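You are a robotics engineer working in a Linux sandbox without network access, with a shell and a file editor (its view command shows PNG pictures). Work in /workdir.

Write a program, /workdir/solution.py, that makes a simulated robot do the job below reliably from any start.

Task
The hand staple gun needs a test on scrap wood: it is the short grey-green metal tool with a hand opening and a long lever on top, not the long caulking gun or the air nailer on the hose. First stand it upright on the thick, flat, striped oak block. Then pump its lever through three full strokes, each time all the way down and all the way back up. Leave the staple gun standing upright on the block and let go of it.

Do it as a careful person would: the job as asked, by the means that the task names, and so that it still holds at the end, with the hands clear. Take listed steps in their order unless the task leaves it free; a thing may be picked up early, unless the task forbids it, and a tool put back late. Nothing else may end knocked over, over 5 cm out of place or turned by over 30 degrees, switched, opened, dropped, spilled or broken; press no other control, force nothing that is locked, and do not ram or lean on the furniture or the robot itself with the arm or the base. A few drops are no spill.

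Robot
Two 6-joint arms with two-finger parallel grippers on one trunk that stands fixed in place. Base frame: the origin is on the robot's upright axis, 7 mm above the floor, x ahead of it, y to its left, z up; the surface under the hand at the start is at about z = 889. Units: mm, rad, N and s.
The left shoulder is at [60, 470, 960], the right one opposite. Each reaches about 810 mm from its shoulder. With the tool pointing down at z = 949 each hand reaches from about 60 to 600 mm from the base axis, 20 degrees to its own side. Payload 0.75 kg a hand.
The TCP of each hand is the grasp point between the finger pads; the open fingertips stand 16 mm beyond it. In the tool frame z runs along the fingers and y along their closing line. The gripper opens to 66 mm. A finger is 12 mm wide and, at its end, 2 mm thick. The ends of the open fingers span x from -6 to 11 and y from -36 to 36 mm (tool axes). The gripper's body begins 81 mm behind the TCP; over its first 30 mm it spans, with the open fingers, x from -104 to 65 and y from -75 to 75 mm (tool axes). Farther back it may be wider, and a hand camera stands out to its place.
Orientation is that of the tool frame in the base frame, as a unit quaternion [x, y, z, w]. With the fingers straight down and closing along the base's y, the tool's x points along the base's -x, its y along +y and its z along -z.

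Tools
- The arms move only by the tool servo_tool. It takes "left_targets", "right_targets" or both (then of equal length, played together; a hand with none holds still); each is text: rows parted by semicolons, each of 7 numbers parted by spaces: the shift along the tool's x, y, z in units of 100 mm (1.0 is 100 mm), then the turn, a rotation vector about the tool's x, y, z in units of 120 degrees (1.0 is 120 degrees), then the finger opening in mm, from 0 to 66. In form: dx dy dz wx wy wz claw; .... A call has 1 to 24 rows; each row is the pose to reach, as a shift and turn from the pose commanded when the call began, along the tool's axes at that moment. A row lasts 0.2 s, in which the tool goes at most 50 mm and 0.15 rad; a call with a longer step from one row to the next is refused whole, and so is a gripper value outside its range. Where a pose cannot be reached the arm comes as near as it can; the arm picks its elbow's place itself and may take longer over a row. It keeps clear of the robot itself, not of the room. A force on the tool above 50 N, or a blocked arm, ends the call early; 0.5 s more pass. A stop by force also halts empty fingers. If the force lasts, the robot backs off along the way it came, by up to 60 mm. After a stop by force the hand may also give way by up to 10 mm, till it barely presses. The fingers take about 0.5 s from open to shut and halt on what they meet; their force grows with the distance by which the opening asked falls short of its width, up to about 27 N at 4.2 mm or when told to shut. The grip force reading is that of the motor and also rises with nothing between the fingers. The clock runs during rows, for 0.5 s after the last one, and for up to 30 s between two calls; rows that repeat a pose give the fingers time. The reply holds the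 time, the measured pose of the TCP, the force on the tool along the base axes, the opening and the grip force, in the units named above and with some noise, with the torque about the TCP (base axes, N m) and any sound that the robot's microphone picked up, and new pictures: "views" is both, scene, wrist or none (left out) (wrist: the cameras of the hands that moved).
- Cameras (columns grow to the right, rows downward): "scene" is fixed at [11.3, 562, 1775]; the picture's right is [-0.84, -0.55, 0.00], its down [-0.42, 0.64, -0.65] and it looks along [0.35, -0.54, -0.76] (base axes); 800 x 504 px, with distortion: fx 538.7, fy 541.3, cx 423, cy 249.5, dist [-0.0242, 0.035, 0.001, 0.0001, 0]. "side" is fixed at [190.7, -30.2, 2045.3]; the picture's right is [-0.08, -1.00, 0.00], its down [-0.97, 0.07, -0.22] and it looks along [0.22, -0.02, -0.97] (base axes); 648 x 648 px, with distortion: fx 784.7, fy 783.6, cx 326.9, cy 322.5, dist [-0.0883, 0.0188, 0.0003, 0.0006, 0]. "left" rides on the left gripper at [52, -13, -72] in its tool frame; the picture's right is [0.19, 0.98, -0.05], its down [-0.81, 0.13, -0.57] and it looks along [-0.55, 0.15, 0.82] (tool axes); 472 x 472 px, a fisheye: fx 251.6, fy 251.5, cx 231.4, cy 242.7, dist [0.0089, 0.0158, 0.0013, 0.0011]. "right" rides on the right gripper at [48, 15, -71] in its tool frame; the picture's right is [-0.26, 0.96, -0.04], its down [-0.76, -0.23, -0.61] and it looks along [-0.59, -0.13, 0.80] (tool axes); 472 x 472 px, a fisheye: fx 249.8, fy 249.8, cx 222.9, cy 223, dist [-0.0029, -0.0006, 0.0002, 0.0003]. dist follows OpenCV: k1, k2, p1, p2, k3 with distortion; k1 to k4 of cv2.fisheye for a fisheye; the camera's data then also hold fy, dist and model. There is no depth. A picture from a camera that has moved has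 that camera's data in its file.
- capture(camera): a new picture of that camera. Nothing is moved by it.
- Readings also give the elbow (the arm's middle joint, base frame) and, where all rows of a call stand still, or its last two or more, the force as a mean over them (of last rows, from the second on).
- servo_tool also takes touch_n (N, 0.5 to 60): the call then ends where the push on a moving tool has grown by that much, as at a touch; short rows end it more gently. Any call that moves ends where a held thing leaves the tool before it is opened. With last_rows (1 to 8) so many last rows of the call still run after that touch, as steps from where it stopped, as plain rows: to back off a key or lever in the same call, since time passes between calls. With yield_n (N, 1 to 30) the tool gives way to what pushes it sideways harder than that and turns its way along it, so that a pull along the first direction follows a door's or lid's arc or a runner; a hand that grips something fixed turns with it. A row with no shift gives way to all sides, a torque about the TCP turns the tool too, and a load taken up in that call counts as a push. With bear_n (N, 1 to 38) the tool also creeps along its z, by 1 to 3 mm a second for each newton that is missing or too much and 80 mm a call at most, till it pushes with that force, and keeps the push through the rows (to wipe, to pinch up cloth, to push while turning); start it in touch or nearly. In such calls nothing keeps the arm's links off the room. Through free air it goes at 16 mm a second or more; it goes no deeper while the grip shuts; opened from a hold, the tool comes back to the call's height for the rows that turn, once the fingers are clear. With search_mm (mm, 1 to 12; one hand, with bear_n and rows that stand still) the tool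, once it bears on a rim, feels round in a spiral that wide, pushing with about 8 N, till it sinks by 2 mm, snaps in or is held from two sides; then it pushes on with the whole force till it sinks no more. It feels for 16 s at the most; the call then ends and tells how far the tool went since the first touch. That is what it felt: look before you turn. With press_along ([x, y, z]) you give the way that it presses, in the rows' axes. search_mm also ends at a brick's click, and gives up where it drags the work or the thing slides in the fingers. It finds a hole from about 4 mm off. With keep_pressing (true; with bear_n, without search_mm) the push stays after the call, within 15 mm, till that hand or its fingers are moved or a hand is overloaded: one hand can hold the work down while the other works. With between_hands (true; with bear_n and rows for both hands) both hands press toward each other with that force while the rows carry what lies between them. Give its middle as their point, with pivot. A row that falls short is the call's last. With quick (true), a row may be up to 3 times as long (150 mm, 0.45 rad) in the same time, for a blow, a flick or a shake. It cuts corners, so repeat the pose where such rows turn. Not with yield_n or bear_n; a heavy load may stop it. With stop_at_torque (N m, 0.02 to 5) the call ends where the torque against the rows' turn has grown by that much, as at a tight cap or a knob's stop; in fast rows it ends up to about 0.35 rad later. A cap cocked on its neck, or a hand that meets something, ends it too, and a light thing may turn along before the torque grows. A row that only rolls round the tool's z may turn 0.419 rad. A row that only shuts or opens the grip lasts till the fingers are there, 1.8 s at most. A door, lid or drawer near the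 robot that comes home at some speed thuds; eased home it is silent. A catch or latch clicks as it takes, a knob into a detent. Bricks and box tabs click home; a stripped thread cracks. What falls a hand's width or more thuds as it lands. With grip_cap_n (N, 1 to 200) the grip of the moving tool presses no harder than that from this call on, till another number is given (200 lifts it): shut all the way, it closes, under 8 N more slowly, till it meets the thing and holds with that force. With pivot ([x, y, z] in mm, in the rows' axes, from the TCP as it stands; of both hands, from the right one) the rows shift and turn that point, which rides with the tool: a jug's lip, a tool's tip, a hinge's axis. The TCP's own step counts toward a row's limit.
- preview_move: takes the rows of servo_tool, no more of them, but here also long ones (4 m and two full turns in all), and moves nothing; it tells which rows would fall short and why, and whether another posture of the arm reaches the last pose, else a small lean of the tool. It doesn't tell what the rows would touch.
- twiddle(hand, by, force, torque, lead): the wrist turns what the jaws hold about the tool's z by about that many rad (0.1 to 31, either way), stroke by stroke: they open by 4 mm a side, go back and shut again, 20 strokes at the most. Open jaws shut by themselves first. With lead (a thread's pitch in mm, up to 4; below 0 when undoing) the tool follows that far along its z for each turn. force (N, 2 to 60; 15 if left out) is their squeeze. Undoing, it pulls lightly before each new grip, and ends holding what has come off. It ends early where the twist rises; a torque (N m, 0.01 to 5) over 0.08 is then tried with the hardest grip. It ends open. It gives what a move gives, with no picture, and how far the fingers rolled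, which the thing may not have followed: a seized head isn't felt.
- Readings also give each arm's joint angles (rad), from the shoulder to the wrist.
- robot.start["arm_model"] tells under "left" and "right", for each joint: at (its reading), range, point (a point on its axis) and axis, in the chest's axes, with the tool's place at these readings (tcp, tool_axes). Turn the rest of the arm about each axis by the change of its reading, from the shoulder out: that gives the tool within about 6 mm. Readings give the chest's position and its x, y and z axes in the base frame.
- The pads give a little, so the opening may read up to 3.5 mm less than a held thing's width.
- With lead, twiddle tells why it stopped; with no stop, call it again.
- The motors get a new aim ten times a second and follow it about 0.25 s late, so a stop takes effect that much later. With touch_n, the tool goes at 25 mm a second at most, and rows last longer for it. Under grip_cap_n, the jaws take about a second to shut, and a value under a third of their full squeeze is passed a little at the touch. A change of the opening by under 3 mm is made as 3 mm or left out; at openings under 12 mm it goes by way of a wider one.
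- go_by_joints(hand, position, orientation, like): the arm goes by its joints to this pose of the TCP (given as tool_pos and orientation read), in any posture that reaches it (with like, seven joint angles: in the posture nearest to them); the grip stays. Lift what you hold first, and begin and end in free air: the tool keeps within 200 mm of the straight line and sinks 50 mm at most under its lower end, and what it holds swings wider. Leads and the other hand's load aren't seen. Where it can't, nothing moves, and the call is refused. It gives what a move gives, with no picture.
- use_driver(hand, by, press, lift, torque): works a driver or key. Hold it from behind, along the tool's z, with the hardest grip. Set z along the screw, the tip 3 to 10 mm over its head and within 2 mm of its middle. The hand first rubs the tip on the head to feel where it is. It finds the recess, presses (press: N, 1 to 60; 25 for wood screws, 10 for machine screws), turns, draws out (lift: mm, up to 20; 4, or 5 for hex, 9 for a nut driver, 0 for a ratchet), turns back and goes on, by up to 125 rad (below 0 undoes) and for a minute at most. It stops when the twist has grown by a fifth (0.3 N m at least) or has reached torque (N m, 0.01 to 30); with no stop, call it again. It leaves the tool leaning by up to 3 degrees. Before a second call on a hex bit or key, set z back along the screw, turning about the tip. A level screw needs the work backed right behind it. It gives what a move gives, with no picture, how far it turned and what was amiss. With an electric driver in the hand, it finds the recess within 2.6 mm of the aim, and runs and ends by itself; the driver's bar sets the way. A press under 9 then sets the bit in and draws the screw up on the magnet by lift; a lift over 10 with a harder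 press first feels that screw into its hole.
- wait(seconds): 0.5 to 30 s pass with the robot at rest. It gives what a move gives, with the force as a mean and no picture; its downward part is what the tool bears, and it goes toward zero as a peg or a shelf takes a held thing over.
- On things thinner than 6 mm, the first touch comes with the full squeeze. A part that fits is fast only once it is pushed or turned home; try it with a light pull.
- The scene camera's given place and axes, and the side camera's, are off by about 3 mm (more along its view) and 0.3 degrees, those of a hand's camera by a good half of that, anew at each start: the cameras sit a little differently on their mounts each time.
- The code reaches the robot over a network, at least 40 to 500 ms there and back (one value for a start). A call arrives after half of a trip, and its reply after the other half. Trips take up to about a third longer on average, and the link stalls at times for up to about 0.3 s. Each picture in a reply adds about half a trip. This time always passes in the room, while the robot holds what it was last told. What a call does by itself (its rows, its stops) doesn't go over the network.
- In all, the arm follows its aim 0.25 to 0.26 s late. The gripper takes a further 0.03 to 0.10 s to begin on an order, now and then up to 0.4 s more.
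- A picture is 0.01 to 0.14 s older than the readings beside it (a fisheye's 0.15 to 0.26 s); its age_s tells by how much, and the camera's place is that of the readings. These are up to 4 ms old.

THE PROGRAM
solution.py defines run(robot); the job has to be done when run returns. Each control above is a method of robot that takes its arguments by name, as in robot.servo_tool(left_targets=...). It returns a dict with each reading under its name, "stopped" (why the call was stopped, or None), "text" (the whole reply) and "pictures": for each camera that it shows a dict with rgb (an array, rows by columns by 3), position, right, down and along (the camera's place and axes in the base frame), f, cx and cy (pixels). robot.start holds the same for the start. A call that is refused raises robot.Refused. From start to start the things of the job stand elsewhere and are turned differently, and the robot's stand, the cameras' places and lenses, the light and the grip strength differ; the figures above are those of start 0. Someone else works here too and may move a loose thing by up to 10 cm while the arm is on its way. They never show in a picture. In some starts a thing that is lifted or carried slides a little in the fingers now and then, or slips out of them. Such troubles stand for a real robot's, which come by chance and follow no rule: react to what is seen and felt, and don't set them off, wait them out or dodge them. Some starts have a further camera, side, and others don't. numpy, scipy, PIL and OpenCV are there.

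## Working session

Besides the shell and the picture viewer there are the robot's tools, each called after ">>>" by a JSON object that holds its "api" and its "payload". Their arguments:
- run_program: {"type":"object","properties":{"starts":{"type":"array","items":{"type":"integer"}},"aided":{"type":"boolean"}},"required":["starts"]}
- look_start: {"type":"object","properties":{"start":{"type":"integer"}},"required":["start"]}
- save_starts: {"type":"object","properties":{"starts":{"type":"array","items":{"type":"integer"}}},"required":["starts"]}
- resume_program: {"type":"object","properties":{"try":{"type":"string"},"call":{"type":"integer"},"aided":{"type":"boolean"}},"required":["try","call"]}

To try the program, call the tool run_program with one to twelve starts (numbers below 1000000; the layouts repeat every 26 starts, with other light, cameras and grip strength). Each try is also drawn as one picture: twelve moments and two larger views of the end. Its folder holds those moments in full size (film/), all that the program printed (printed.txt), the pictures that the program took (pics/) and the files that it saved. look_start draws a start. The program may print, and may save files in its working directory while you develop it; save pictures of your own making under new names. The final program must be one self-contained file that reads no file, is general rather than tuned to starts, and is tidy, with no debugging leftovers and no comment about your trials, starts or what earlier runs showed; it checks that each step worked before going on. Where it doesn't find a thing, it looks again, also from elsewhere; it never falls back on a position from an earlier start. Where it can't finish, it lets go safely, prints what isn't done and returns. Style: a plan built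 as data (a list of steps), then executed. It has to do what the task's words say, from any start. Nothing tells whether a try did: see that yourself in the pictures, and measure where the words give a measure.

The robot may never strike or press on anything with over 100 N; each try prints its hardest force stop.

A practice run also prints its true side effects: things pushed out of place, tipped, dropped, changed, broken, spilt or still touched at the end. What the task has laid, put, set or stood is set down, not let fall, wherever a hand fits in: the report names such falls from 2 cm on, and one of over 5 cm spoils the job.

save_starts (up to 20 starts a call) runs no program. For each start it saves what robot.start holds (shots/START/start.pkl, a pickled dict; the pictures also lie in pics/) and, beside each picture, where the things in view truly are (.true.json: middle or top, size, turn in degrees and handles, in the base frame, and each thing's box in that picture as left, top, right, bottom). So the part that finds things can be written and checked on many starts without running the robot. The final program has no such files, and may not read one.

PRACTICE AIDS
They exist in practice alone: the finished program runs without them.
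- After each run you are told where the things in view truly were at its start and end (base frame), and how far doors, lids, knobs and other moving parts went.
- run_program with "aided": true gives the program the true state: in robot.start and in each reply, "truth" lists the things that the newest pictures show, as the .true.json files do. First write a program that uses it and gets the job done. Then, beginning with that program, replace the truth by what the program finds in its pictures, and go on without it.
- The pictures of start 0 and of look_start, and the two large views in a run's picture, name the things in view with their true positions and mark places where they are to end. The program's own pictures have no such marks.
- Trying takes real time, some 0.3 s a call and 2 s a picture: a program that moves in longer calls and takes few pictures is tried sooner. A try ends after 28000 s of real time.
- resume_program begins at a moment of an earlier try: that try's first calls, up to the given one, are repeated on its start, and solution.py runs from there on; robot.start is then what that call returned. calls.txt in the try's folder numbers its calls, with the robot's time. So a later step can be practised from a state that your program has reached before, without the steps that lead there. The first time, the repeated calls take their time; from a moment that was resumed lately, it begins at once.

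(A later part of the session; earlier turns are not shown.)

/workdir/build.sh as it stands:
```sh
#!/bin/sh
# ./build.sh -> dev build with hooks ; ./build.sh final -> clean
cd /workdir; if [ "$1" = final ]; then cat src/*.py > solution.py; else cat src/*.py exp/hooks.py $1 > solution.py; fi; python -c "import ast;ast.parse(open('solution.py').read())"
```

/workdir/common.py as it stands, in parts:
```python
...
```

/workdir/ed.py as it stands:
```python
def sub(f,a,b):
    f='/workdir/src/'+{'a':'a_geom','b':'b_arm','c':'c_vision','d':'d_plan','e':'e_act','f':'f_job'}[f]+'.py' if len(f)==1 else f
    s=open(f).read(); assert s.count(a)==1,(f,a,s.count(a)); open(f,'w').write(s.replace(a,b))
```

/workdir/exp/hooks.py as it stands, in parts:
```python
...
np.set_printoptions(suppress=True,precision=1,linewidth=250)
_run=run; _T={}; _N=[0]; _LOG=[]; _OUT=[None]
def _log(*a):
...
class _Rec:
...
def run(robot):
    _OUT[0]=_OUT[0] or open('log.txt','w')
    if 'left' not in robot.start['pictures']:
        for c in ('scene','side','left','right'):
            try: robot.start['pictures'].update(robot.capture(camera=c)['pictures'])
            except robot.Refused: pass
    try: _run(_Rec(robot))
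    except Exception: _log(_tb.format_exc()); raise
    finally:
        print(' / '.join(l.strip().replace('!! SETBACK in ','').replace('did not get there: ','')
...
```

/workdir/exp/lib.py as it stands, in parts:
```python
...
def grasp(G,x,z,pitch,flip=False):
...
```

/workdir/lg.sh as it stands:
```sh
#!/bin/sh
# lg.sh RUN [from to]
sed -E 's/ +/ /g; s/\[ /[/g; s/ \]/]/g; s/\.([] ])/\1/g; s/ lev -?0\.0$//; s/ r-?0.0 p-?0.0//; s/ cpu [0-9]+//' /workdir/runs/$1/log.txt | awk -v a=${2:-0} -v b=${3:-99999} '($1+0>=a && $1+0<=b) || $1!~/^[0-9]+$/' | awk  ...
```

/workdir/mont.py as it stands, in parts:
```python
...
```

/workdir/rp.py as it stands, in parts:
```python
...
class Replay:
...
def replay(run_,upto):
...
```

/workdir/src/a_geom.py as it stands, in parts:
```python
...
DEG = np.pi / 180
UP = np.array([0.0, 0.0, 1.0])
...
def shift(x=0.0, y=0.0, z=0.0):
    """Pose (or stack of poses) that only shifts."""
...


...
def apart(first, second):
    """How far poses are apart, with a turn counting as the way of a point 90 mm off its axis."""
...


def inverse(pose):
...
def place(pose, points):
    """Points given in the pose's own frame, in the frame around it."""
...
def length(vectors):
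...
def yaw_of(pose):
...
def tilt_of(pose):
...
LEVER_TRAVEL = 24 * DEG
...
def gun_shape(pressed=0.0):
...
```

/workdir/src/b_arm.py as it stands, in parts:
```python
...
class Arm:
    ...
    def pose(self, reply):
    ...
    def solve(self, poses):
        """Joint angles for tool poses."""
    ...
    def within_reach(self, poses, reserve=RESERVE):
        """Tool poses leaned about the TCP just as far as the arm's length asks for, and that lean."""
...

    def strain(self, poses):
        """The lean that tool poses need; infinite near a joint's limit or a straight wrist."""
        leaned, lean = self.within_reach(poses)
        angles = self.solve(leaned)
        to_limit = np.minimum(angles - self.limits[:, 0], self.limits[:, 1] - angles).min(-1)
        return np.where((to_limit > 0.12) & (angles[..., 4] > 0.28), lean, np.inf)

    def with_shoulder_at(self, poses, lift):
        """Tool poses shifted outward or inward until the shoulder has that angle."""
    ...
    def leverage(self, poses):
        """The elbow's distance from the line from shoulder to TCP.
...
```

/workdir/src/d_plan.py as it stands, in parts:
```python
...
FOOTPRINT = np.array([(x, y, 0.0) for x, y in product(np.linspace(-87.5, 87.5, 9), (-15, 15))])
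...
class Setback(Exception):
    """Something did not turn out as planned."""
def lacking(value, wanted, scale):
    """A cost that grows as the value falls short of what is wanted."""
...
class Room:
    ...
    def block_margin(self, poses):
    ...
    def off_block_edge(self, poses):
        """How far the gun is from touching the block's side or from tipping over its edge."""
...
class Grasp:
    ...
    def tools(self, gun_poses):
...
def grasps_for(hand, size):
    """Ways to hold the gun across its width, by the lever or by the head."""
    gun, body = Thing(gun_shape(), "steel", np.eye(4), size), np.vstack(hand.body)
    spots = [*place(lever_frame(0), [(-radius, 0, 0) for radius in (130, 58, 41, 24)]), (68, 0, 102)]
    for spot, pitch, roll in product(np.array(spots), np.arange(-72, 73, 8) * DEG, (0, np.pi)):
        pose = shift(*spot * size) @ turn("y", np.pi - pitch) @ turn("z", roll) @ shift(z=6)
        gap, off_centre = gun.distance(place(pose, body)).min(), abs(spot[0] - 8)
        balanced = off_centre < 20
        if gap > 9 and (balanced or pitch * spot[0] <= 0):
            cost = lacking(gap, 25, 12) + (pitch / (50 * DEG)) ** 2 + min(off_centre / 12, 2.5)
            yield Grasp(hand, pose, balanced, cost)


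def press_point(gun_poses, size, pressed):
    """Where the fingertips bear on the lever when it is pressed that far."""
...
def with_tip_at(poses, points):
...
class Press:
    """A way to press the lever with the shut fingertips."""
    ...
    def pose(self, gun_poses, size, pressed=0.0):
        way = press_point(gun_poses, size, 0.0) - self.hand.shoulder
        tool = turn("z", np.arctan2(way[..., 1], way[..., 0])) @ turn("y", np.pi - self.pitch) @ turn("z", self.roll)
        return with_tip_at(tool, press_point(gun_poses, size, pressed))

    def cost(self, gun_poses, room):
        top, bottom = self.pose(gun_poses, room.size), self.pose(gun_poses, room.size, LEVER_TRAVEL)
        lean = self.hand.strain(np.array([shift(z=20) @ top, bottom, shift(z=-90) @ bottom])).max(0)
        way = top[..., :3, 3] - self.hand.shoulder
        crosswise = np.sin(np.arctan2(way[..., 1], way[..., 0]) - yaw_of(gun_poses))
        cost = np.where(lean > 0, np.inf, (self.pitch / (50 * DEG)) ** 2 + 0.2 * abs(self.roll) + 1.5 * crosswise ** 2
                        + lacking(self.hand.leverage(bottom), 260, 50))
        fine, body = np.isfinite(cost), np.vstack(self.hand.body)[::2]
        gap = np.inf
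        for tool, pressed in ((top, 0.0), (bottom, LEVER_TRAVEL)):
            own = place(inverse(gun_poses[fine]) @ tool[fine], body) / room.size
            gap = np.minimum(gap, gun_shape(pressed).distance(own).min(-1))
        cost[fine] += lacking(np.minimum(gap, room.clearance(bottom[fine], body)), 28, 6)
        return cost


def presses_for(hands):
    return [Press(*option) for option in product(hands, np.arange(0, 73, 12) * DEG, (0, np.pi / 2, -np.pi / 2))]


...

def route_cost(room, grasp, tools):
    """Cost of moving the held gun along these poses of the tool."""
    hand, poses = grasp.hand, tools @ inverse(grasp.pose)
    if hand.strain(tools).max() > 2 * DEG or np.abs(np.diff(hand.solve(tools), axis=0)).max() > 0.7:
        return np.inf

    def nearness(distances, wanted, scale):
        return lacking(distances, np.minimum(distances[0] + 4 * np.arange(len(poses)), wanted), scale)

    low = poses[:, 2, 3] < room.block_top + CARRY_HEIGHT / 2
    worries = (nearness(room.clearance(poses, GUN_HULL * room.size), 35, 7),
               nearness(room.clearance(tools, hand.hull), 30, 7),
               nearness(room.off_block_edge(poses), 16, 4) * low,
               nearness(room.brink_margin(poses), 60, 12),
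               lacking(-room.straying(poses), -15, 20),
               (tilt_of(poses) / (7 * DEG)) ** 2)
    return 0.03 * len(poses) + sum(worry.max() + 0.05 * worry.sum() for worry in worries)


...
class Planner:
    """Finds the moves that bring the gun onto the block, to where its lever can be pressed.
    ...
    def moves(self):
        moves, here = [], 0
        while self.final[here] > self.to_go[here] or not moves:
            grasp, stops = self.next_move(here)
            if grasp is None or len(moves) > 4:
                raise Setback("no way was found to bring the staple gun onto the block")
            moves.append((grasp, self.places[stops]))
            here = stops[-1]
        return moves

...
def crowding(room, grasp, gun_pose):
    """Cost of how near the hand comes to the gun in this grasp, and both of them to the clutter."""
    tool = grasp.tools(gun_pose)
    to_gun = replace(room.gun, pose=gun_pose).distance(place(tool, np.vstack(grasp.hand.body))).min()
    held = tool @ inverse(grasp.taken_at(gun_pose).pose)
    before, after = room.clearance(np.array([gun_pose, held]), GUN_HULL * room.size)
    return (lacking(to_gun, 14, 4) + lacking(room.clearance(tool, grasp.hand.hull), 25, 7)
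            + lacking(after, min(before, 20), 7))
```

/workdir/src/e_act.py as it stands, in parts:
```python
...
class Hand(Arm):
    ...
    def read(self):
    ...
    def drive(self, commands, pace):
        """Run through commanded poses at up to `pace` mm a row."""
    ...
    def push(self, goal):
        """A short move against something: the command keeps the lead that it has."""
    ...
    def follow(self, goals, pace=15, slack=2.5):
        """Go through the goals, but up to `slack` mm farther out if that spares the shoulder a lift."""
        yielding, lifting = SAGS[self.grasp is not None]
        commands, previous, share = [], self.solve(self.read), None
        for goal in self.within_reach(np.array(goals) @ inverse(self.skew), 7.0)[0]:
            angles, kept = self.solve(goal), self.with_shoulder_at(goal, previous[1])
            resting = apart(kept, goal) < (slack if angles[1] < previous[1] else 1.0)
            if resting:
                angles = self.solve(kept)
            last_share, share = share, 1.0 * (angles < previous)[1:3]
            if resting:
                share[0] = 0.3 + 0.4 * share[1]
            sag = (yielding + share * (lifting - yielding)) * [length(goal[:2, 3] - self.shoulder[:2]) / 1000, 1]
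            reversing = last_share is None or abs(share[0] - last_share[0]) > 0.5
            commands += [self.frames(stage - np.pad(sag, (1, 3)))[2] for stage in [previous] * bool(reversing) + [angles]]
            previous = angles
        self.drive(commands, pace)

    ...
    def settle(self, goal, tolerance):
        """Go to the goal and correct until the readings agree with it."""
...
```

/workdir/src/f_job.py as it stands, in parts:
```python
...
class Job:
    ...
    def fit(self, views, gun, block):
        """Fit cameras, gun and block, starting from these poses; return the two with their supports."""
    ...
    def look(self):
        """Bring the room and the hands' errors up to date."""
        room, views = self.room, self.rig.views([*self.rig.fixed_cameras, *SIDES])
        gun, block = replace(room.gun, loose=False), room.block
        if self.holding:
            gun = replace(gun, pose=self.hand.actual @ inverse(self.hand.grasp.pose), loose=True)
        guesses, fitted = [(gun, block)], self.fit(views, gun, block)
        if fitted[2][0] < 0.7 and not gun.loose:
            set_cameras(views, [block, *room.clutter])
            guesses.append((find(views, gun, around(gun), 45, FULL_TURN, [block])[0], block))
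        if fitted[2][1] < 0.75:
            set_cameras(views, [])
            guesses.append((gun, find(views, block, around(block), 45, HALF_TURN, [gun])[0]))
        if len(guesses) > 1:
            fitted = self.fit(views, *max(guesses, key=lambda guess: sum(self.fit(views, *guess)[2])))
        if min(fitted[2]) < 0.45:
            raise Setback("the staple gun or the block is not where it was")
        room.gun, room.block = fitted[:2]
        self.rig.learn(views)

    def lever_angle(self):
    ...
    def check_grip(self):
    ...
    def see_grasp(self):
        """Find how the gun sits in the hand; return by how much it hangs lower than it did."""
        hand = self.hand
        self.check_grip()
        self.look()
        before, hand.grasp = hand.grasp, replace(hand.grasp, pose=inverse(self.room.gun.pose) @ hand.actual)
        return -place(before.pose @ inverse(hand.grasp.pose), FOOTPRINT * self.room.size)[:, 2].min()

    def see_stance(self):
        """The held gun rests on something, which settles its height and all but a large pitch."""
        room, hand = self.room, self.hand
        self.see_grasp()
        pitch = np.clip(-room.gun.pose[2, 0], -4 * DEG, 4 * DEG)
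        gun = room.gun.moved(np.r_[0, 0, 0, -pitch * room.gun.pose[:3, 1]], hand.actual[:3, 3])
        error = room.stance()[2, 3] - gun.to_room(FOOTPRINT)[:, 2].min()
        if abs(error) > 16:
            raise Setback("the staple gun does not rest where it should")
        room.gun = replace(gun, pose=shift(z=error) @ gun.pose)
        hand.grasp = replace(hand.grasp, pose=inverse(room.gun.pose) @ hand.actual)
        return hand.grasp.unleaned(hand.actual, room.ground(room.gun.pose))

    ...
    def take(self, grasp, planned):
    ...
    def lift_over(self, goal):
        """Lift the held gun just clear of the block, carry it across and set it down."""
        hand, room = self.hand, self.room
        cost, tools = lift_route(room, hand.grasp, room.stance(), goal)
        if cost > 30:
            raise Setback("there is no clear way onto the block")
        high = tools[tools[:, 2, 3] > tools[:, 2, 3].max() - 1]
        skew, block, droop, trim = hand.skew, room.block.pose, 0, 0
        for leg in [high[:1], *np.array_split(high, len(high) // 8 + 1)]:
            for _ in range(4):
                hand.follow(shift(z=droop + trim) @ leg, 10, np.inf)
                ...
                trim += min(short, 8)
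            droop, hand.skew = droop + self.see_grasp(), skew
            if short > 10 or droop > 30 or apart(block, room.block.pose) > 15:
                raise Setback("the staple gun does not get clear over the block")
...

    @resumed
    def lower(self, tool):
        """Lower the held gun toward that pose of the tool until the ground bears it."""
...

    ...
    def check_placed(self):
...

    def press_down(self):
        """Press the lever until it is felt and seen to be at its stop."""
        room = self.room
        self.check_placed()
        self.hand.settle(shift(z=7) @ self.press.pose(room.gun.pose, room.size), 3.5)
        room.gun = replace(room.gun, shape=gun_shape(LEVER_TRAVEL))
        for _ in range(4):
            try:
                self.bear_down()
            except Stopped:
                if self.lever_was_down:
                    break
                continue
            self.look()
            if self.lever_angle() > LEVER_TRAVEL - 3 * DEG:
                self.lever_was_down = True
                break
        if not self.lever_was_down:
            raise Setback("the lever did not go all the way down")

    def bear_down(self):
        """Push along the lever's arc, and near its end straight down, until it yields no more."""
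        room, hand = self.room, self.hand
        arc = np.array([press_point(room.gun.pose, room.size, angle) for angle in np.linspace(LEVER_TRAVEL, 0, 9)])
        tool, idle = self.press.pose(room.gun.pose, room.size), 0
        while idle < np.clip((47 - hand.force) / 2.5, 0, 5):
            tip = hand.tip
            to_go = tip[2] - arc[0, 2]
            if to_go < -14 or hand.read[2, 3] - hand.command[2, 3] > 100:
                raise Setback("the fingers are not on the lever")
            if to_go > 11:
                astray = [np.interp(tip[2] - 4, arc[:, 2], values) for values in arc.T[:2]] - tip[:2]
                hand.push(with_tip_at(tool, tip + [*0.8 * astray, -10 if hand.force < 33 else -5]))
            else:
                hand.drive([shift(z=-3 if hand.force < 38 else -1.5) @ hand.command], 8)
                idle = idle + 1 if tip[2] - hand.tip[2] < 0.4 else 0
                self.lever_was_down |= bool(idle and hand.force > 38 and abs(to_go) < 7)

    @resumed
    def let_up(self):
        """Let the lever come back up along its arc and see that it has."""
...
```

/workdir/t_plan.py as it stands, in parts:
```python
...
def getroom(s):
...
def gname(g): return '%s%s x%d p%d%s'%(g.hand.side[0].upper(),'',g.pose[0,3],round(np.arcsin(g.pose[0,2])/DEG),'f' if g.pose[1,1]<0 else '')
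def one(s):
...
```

```bash
cd /workdir; sed -n '170,174p' runs/023_start231/calls.txt | cut -c1-300; ./lg.sh 023_start210 26 62 | cut -c1-170;  ./lg.sh 023_start50017 160 170 | cut -c1-170; ./lg.sh 023_start233 | grep "STEP take"
```

```text
170 189.5 s servo_tool
171 190.2 s servo_tool
172 191.0 s servo_tool
173 191.8 s servo_tool
174 192.5 s servo_tool
26 mv l z902.1 e1,1,1 d254 L1 F5,1,6 g66 | T [515 303 849] y-96.0 t0
27 mv l z899.1 d255 L4 F1,1,2 g22 | T [516 303 849] y-96.0 t0
27 STEP slide [550.5 159.7 788.2 -72]
32 look [516.3 308.4 788.9] y-96.4 r-0.4 p1.8 err [0.5 3.7 -6.6] -0.4 sup sc0.82/30 si0.71/19 le0.75/58 ri0.72/12 blk 0.96 lv0 skew [-5 1.8 -13.3 5.5 -0.5 -3.9] 
33 mv l z900.2 e0,4,-3 d284 L20 F18,6,-4 g22 | T [481 286 849] y-78.0 t2
34 mv l z902.0 e-3,1,-1 d291 L15 F-17,-1,-7 g22 | T [474 266 853] y-62.0 t3
35 mv l z901.8 e-2,2,-1 d278 L17 F-20,-1,-7 g22 | T [512 238 853] y-58.0 t4
36 mv l z901.5 e-2,2,-1 d259 L19 F-22,-1,-9 g22 | T [532 199 852] y-65.0 t3
36 STEP lower [525.8 204.3 900.8 -64.5]
37 mv l z899.3 e-1,2,4 d259 L7 F0,0,3 g22 | T [532 199 850] y-65.0 t3
38 mv l z898.7 e0,2,9 d259 L1 F7,3,8 g22 | T [533 199 849] y-65.0 t3
43 look [534.5 203.6 789.4] y-65.5 r1.8 p1.8 err [-0.3 2.4 -6.2] -0.5 sup sc0.63/29 si0.65/17 le0.68/60 ri0.78/22 blk 0.96 lv0 skew [-3.8 -1.1 -9.8 5.1 -0.9 -4.3] | T [53
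44 mv l z903.4 e-1,2,-1 d246 L19 F-24,-3,-8 g22 | T [542 181 849] y-68.0 t1
45 mv l z903.7 e-1,3,0 d233 L19 F-26,-2,-7 g22 | T [551 162 849] y-70.0 t1
45 STEP lower [547.3 167.4 901.9 -71.7]
46 mv l z903.4 e-1,3,6 d233 L13 F-17,0,0 g22 | T [552 162 849] y-70.0 t1
47 mv l z902.5 e2,5,11 d233 L1 F12,4,13 g22 | T [553 162 849] y-70.0 t0
52 look [552.9 164.9 788.6] y-71.1 r-0.5 p1.2 err [0.7 2 -7] -1.1 sup sc0.72/29 si0.62/17 le0.76/59 ri0.79/23 blk 0.95 lv0 skew [-3.7 -1.1 -11 5.1 -1.2 -3.7] 
52 STEP lift_over [464.9 -25.9 823.5 -61]
52 !! SETBACK in lift_over there is no clear way onto the block
52 STEP get_clear
52 STEP set_down
52 STEP lower [551.7 170.1 901.1 -70.8]
53 mv l z901.2 e0,0,6 d233 L6 F12,1,10 g22 
54 mv l z900.9 e2,0,12 d234 L1 F10,4,14 g22 | T [554 161 849] y-70.0 t0
59 look [554.8 164 788.7] y-71.1 r-0.2 p1.3 err [0.3 1.9 -6.9] -1.1 sup sc0.65/29 si0.73/17 le0.77/59 ri0.81/22 blk 0.96 lv0 skew [-4.3 -1.5 -10.7 5.2 -1.2 -3.8] | T [555
59 STEP slide [555.9 161.7 788.2 -71]
160 look [439.6 -230.2 841.7] y39.8 r1.0 p0.3 err [-5.6 3.2 -2.1] -0.2 sup sc0.87/66 si0.00/0 le0.62/25 ri0.83/61 blk 0.91 lv0 skew [-4.4 -0.9 0.9 -0.9 0.1 1.2] | T [446 
160 STEP let_go
161 mv r z953.2 d203 L0 F12,0,3 g66 | T [446 -234 898] y40.0 t0
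166 look [441.7 -232.4 844.5] y39.6 err [-4.3 1.6 0.7] -0.4 sup sc0.87/80 si0.00/0 le0.71/31 ri0.81/70 blk 0.92 lv0 skew [-4.5 -2.6 1.8 -0.2 -0.1 1.2] 
167 !! SETBACK in drive the right arm did not get there: out of reach
167 mv r z1037.1 e0,1,-9 d150 L0 F-30,0,-11 g66 
12 STEP take L x8 p0 [499.1 171 857 -137.4]
53 STEP take R x4 p-40 [436.6 86.2 857 -132]
142 STEP take R x4 p-40 [472.6 -94.4 896.2 152.7]
```

```bash
cd /workdir && python - <<'E'
from rp import *
import dev
G=route_cost.__globals__; rc=route_cost; last=[]
def spy(room,grasp,tools):
    c=rc(room,grasp,tools); last[:]=[room,grasp,tools,c,]; return c
G['route_cost']=spy
j,r=replay('023_start210',52); room,grasp,tools,c=last; h=grasp.hand; poses=tools@inverse(grasp.pose)
print(c,h.strain(tools),h.solve(tools).max(0),h.solve(tools).min(0),room.off_block_edge(poses)[:6],tilt_of(poses).max())
r=Replay('023_start50017',1); print([l for l in r.L[167][2]['text'].split('\n') if 'reach' in l])
E
```

```text
inf [ 0.  0.  0.  0.  0.  0.  0.  0.  0.  0.  0.  0.  0.  0.  0.  0.  0.  0.  0.  0.  0.  0.  0. inf inf inf] [-0.46  0.74  1.28 -0.03  1.09 -2.21] [-0.88  0.6   0.86 -0.34  0.92 -2.96] [48.3  50.59 51.89 53.6  55.04 56.21] 0.0
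['right hand out of reach, approached as far as the arm can: row 7 (row 7: joint 5 at its end (1 is at the shoulder); short by 7.0 mm and 0.0 rad)']
```

```bash
cd /workdir && python - <<'E'
from ed import *
sub('b','''    def strain(self, poses):''','''    def strain(self, poses, margin=0.15):''')
sub('b','(to_limit > 0.12) & (angles[..., 4] > 0.28)','(to_limit > margin) & (angles[..., 4] > margin + 0.15)')
sub('d','hand.strain(tools).max() > 2 * DEG','hand.strain(tools, 0.05).max() > 2 * DEG')
sub('e','''            angles, kept = self.solve(goal), self.with_shoulder_at(goal, previous[1])
''','''            angles, kept = self.solve(goal), self.with_shoulder_at(goal, previous[1])
''')
sub('e','''            if resting:
                angles = self.solve(kept)
''','''            angles = np.clip(self.solve(kept) if resting else angles, *(self.limits + [0.04, -0.04]).T)
''')
sub('f','''        if len(guesses) > 1:
            fitted = self.fit(views, *max(guesses, key=lambda guess: sum(self.fit(views, *guess)[2])))
''','''        if len(guesses) > 1:
            scores = [sum(fitted[2]) + 0.1] + [sum(self.fit(views, *guess)[2]) for guess in guesses[1:]]
            fitted = self.fit(views, *guesses[np.argmax(scores)])
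''')
s=open('src/f_job.py').read()
a=s.index('    def press_down'); b=s.index('    @resumed\n    def let_up')
s=s[:a]+'''    def press_down(self):
        """Press the lever until it is heard, felt or seen to be at its stop."""
        room = self.room
        self.check_placed()
        gun = room.gun
        self.hand.settle(shift(z=7) @ self.press.pose(gun.pose, room.size), 3.5)
        for _ in range(4):
            with suppress(Stopped):
                self.bear_down()
                room.gun = replace(gun, shape=gun_shape(LEVER_TRAVEL))
                self.look()
                if apart(gun.pose, room.gun.pose) > 20:
                    raise Setback("the staple gun has moved under the fingers")
                self.lever_was_down |= bool(self.lever_angle() > LEVER_TRAVEL - 3 * DEG)
            if self.lever_was_down:
                return
        raise Setback("the lever did not go all the way down")

    def bear_down(self):
        """Push along the lever's arc, and near its end straight down, until it yields no more."""
        room, hand = self.room, self.hand
        arc = np.array([press_point(room.gun.pose, room.size, angle) for angle in np.linspace(LEVER_TRAVEL, 0, 9)])
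        tool, idle = self.press.pose(room.gun.pose, room.size), 0
        while idle < np.clip((47 - hand.force) / 2.5, 0, 3 if self.lever_was_down else 5):
            tip = hand.tip
            to_go = tip[2] - arc[0, 2]
            astray = [np.interp(tip[2] - 4, arc[:, 2], values) for values in arc.T[:2]] - tip[:2]
            if to_go < -14 or length(astray) > 16 or hand.read[2, 3] - hand.command[2, 3] > 100:
                raise Setback("the fingers are not on the lever")
            if to_go > 11:
                hand.push(with_tip_at(tool, tip + [*0.8 * astray, -10 if hand.force < 33 else -5]))
            else:
                hand.drive([shift(z=-3 if hand.force < 38 else -1.5) @ hand.command], 8)
                idle = idle + 1 if tip[2] - hand.tip[2] < 0.4 else 0
            heard = "thud" in str(self.rig.reply.get("heard")) and hand.force > 15 and to_go < 18
            self.lever_was_down |= bool(heard or idle and hand.force > 38 and abs(to_go) < 7)
        if hand.force > 42:
            hand.drive([shift(z=4) @ hand.command], 8)

'''+s[b:]
open('src/f_job.py','w').write(s)
sub('f','''        """Find how the gun sits in the hand; return by how much it hangs lower than it did."""
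        hand = self.hand
        self.check_grip()
        self.look()
        before, hand.grasp = hand.grasp, replace(hand.grasp, pose=inverse(self.room.gun.pose) @ hand.actual)
        return -place(before.pose @ inverse(hand.grasp.pose), FOOTPRINT * self.room.size)[:, 2].min()
''','''        """Find how the gun sits in the hand."""
        hand = self.hand
        self.check_grip()
        self.look()
        hand.grasp = replace(hand.grasp, pose=inverse(self.room.gun.pose) @ hand.actual)
''')
sub('f','skew, block, droop, trim = hand.skew, room.block.pose, 0, 0','skew, grasp, block, droop, trim = hand.skew, hand.grasp, room.block.pose, 0, 0')
sub('f','''            droop, hand.skew = droop + self.see_grasp(), skew
            if short > 10 or droop > 30 or''','''            self.see_grasp()
            droop = -place(grasp.pose @ inverse(hand.grasp.pose), FOOTPRINT * room.size)[:, 2].min()
            hand.skew = skew
            if short > 10 or droop > 36 or''')
E
python - <<'E'
import pickle,glob,re
# in-hand pitch after lifts, by grasp
for d in sorted(glob.glob('/workdir/runs/019*')+glob.glob('/workdir/runs/02[23]*')):
    g=None;on=False;o=[]
    for l in open(d+'/log.txt'):
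        if 'STEP take' in l: g=' '.join(l.split()[3:6])
        if 'STEP lift_over' in l: on=True;o.append('|'+g)
        elif 'STEP' in l: on=False
        m=re.search(r'look.* r(-?[\d.]+) p(-?[\d.]+)',l)
        if on and m: o.append('%.0f'%float(m[2]))
    print(d[23:],*o,end=' ;; ')
E
```

```text
10 |R x3 p-48 -0 1 3 9 ;; 11 |L x2 p-56 12 11 10 10 10 ;; 12 |L x3 p-48 -1 -1 1 1 ;; 13 |L x19 p-56f -5 -7 -8 -9 -10 ;; 2 |L x4 p-24 0 3 2 -0 ;; 5 |R x5 p-16 -1 1 3 3 4 ;; 6 |L x18 p-48f -4 -5 -5 -4 ;; 7 |R x20 p-56 -1 |R x4 p-40 5 6 8 ;; 118 |L x4 p-24f -1 -1 -1 -1 ;; 119 |R x5 p-32f -0 0 2 2 ;; 120 |R x-7 p16f 1 2 2 ;; 121 |L x-3 p40f 0 0 -1 0 0 ;; 122 |R x19 p-56 -1 -1 -1 -1 ;; 123 |R x4 p-24 -0 0 1 1 2 ;; 124 |L x19 p-72 -2 -4 -4 -4 ;; 125 |L x2 p-56 2 3 1 1 ;; 126 |R x4 p-40 -0 3 4 ;; 127 |R x4 p-40 0 -1 -0 0 ;; 128 |L x20 p-56 -1 -1 -1 -1 ;; 129 |R x3 p-48 0 1 2 ;; 1008 |L x19 p-72 -2 -3 -1 -2 ;; 210 |L x-5 p24f |L x-5 p24f 1 1 -0 -2 ;; 211 |L x18 p-48 -1 -1 0 0 ;; 215 |R x20 p-56 -0 0 1 1 ;; 219 |L x2 p-56 -2 -2 -3 -3 -3 ;; 227 |R x3 p-40 2 6 5 7 ;; 228 |L x19 p-72 -1 -2 -2 -3 -2 ;; 229 |L x2 p-56 9 9 8 8 ;; 230 |R x4 p-40 1 2 1 ;; 231 |R x4 p-40 0 -1 -2 -1 ;; 233 |R x4 p-40 16 15 14 ;; 50017 |R x4 p-24 0 2 2 6 1 ;; 
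```

```bash
cd /workdir && python - <<'E'
from ed import *
sub('d','for radius in (130, 58, 41, 24)','for radius in (130, 58, 45, 34, 24)')
sub('d','abs(spot[0] - 8)\n        balanced = off_centre < 20','abs(spot[0] - 14)\n        balanced = off_centre < 25')
from t_plan import *
room,hands=getroom(9); R=hands[1]
P=Planner(room,hands); m=np.r_[0,room.block_margin(P.places[1:])]; pl=P.places[m>9]
dist=length((press_point(pl,room.size,0.)-R.shoulder)[:,:2]); print(dist.min())
for pitch in range(36,85,6):
    p=Press(R,pitch*DEG,0.); top,bot=p.pose(pl,room.size),p.pose(pl,room.size,LEVER_TRAVEL)
    st=R.strain(np.array([shift(z=20)@top,bot,shift(z=-90)@bot])); c=np.min([Press(R,pitch*DEG,r).cost(pl,room) for r in (0,np.pi/2,-np.pi/2)],0)
    print(pitch,[(round(dist[s==0].min()),round(dist[s==0].max())) if (s==0).any() else None for s in st],(c<15).sum(),sorted(set((yaw_of(pl[c<15])/DEG).round().astype(int).tolist())))
for name,sel in (('head-side put',[g.pose[0,2]<0 and g.hand is R for g in P.grasps]),('tail-side take',[g.pose[0,2]>0 and g.hand is R for g in P.grasps])):
    ok=np.isfinite((P.put if 'put' in name else P.take)[sel]).any(0)&P.on_block
    print(name,sorted(set((yaw_of(P.places[ok])/DEG).round().astype(int).tolist())),dist[ok[m>9]].min())
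print(np.isfinite(P.to_go[~P.on_block]).sum(),np.isfinite(P.to_go[P.on_block]).sum(),len(P.places))
ok=np.isfinite(P.put[np.isfinite(P.take[:,0])]).any(0); print('first move',ok.sum(),sorted(set((yaw_of(P.places[ok])/DEG).round().astype(int).tolist())))
ok=np.isfinite(P.to_go)&~P.on_block; print(sorted(set((yaw_of(P.places[ok])/DEG).round().astype(int).tolist())))
E
```

```text
603.1154796719308
36 [None, (603, 612), (603, 661)] 0 []
42 [None, (603, 638), (603, 681)] 0 []
48 [(603, 604), (603, 661), (603, 704)] 51 [-62, -26, -2, 10, 22, 34, 46, 58, 94]
54 [(603, 634), (603, 684), (603, 725)] 181 [-86, -74, -62, -50, -38, -26, -14, -2, 10, 22, 34, 46, 58, 70, 82, 94, 106, 118]
60 [(603, 661), (603, 709), (643, 743)] 93 [-86, -74, -62, -50, -38, -26, 70, 82, 94, 106, 118]
66 [(603, 686), (603, 725), (714, 758)] 0 []
72 [(603, 708), (686, 743), (762, 772)] 0 []
78 [(666, 727), (742, 758), None] 0 []
84 [(731, 744), None, None] 0 []
head-side put [-170, -158, -146, -134, -122, -110, -98, -86, 130, 142, 154, 166, 178] 688.0674128215509
tail-side take [-170, -158, -146, -134, -122, -110, -98, -62, -50, -38, -26, -14, -2, 10, 22, 34, 46, 58, 70, 82, 94, 106, 130, 142, 154, 166, 178] 603.1154796719308
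0 1421 5427
first move 487 [-84, -72, -60, -48, -36, -24, -12, 0, 12, 24, 36]
[]
```

```bash
cd /workdir && python - <<'E'
from ed import *
sub('d','''        return with_tip_at(tool, press_point(gun_poses, size, pressed))
''','''        point = press_point(gun_poses, size, pressed)
        return with_tip_at(self.hand.within_reach(with_tip_at(tool, point + 8 * UP))[0], point)
''')
sub('d','''        cost = np.where(lean > 0, np.inf, (self.pitch / (50 * DEG)) ** 2 + 0.2 * abs(self.roll) + 1.5 * crosswise ** 2
                        + lacking(self.hand.leverage(bottom), 260, 50))
''','''        cost = np.where(lean > 8 * DEG, np.inf, (self.pitch / (50 * DEG)) ** 2 + 0.2 * abs(self.roll))
        cost += (1.5 * crosswise ** 2 + (tilt_of(bottom) - tilt_of(top) + lean) / (6 * DEG)
                 + lacking(self.hand.leverage(bottom), 260, 50))
''')
sub('d','np.arange(0, 73, 12) * DEG','np.r_[0:49:12, 54:73:6] * DEG')
sub('d','''        for _ in range(4):
            to_block''','''        for _ in range(6):
            to_block''')
sub('d','len(moves) > 4','len(moves) > 6')
from t_plan import *
room,hands=getroom(9); R=hands[1]
P=Planner(room,hands)
Y=lambda ok:sorted(set((yaw_of(P.places[ok])/DEG).round().astype(int).tolist()))
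print('final<15',Y(P.final<15))
for g,t,p,l in zip(P.grasps,P.take,P.put,P.lift):
    if np.isfinite(l[0]): print(gname(g),l,(p+P.to_go)[P.on_block].min(),Y(np.isfinite(t)&~P.on_block))
print(P.to_go[0]); ok=np.isfinite(P.to_go)&~P.on_block; print(Y(ok))
print(one(9)[0])
E
```

```text
final<15 [-98, -86, -74, -62, -50, -38, -26, -14, -2, 10, 22, 34, 46, 58, 70, 82, 94, 106, 118, 130, 142, 154]
R x9 p-64 [11.25] 23.67082995681455 [-168, -156, -144, -132, -120, -108, -96, 168, 180]
R x19 p-72 [6.48] 22.197769509322463 [-168, -156, -144, -132, -120, -108, -96, -84, 168, 180]
R x20 p-64 [11.45] 23.67082995681455 [-168, -156, -144, -132, -120, -108, -96, -84, 168, 180]
R x20 p-64f [7.26] 23.67082995681455 [-168, -156, -144, -132, -120, -108, -96, -84, 168, 180]
R x20 p-56f [10.56] 23.67082995681455 [-168, -156, -144, -132, -120, -108, -96, 168, 180]
115.38805195331126
[-168, -156, -144, -132, -120, -108, -96, -84, -72, -60, -48, -36, -24, -22, -12, 0, 12, 24, 36, 48, 60, 72, 84, 96, 108, 120, 132, 144, 156, 168, 180]
9: 3s | L x-76 p64 l0 d230 s221/c1.0/t3 | R x67 p-63f l-0 d105 s122/c5.2/t13 | R x19 p-72 l0 d176 H264/c1.8/t0 | m12 press r 48 90 c9.1
```

```bash
cd /workdir && python - <<'E'
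from ed import *
sub('f','''        arc = np.array([press_point(room.gun.pose, room.size, angle) for angle in np.linspace(LEVER_TRAVEL, 0, 9)])
        tool, idle = self.press.pose(room.gun.pose, room.size), 0
''','''        angles, idle = np.linspace(LEVER_TRAVEL, 0, 9), 0
        arc = np.array([press_point(room.gun.pose, room.size, angle) for angle in angles])
''')
sub('f','''            if to_go > 11:
''','''            if to_go > 11:
                tool = self.press.pose(room.gun.pose, room.size, np.interp(tip[2] - 10, arc[:, 2], angles))
''')
sub('exp/hooks.py',"    try: _run(_Rec(robot))","    if HIDE and int(robot.start['pictures']['scene']['f']*10)%2: robot.start['pictures'].pop('side',None); _log('NO SIDE')\n    try: _run(_Rec(robot))")
sub('exp/hooks.py',"_run=run;","HIDE=True; _run=run;")
E
./build.sh; python t_plan.py | cut -c1-170 | sed -E 's/ l-?0//g; s/\/t0//g; s/ [sH][0-9]+\/c0\.[0-9]//g'
```

```text
0: 4s | R x66 p-48 d178 | R x11 p-40 d211 | m38 press r 24 0 c0.3
1: 4s | L x-75 p32 d252 | R x10 p-48 d197 | m36 press r 36 0 c1.7
2: 4s | L x10 p-32f d225 | m41 press r 12 0 c0.8
3: 4s | L x18 p-48 d153 | m11 press r 12 0 c0.9
4: 3s | L x-71 p16 d202 s161/c1.9/t5 | R x10 p-32f d198 H232/c1.3 | m39 press r 36 0 c1.2
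5: 4s | L x13 p0f d222 | R x11 p-16 d192 | m34 press r 0 0 c0.4
6: 4s | L x18 p-48f d280 | m19 press r 24 0 c1.7
7: 3s | L x-75 p64 d152 | R x10 p-48 d183 | m44 press r 36 0 c0.9
8: 3s | L x17 p-64 d259 | m24 press r 24 0 c1.7
9: 3s | L x-76 p64 d230 s221/c1.0/t3 | R x67 p-63f d105 s122/c5.2/t13 | R x19 p-72 d176 H264/c1.8 | m12 press r 48 90 c9.1
10: 3s | L x17 p16 d199 | R x21 p-48 d180 | m39 press r 24 0 c0.5
11: 4s | L x60 p-18 d150 s38/c1.0/t6 | L x8 p-56 d198 H307/c1.0 | m31 press r 36 0 c1.9
12: 4s | L x10 p-48 d209 | R x15 p8 d182 | m37 press r 12 0 c0.3
13: 5s | L x9 p-64 d300 | m38 press r 54 0 c2.8
14: 4s | L x11 p-24 d174 s217/c1.0 | m24 press r 24 0 c1.4
15: 4s | R x12 p-32f d205 | m38 press r 24 0 c0.5
16: 4s | R x-77 p32 d182 | R x16 p16 d190 H170/c1.4/t5 | m43 press r 24 0 c0.2
17: 3s | L x-3 p40f d285 H289/c1.0 | m31 press l 36 0 c0.8
18: 4s | L x11 p-40f d229 | R x10 p-48 d183 | m37 press r 24 0 c0.5
19: 3s | L x-72 p8 d207 | R x11 p-24f d190 | m42 press r 0 0 c0.2
20: 5s | L x19 p-72 d260 H290/c1.0 | m14 press r 36 0 c1.9
21: 3s | L x13 p0 d229 | L x8 p-56 d185 | m34 press r 36 0 c1.9
22: 8s | L x68 p-30f d134 s265/c11.8/t22 | R x11 p-40 d180 | m38 press r 24 0 c1.6
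23: 6s | L x66 p-26f d144 s317/c1.8/t7 | R x10 p-40f d183 | m37 press r 36 0 c1.1
24: 4s | L x20 p-56 d217 | m27 press r 24 0 c1.7
25: 3s | L x13 p-8 d183 | R x10 p-48 d185 | m42 press r 36 0 c0.9
```

```bash
cd /workdir && python - <<'E'
from ed import *
sub('d','+ lacking(after, min(before, 20), 7))','+ lacking(after, min(before, 20), 7) + (tilt_of(held) / (9 * DEG)) ** 2)')
E
./build.sh; python t_plan.py 9 11 22 23| cut -c1-170 | sed -E 's/ l-?0//g; s/\/t0//g; s/ [sH][0-9]+\/c0\.[0-9]//g'
```

```text
9: 3s | L x-76 p64 d230 s221/c1.0/t3 | R x67 p-68f d99 s124/c3.0/t11 | R x19 p-72 d161 | m12 press r 48 90 c9.1
11: 3s | L x18 p-41f d134/t2 | m16 press r 36 0 c2.4
22: 6s | L x67 p-45f d122 s261/c6.6/t16 | R x11 p-40 d188 | m38 press r 24 0 c1.6
23: 5s | L x66 p-26f d144 s317/c1.8/t7 | R x10 p-40f d183 | m37 press r 36 0 c1.1
```

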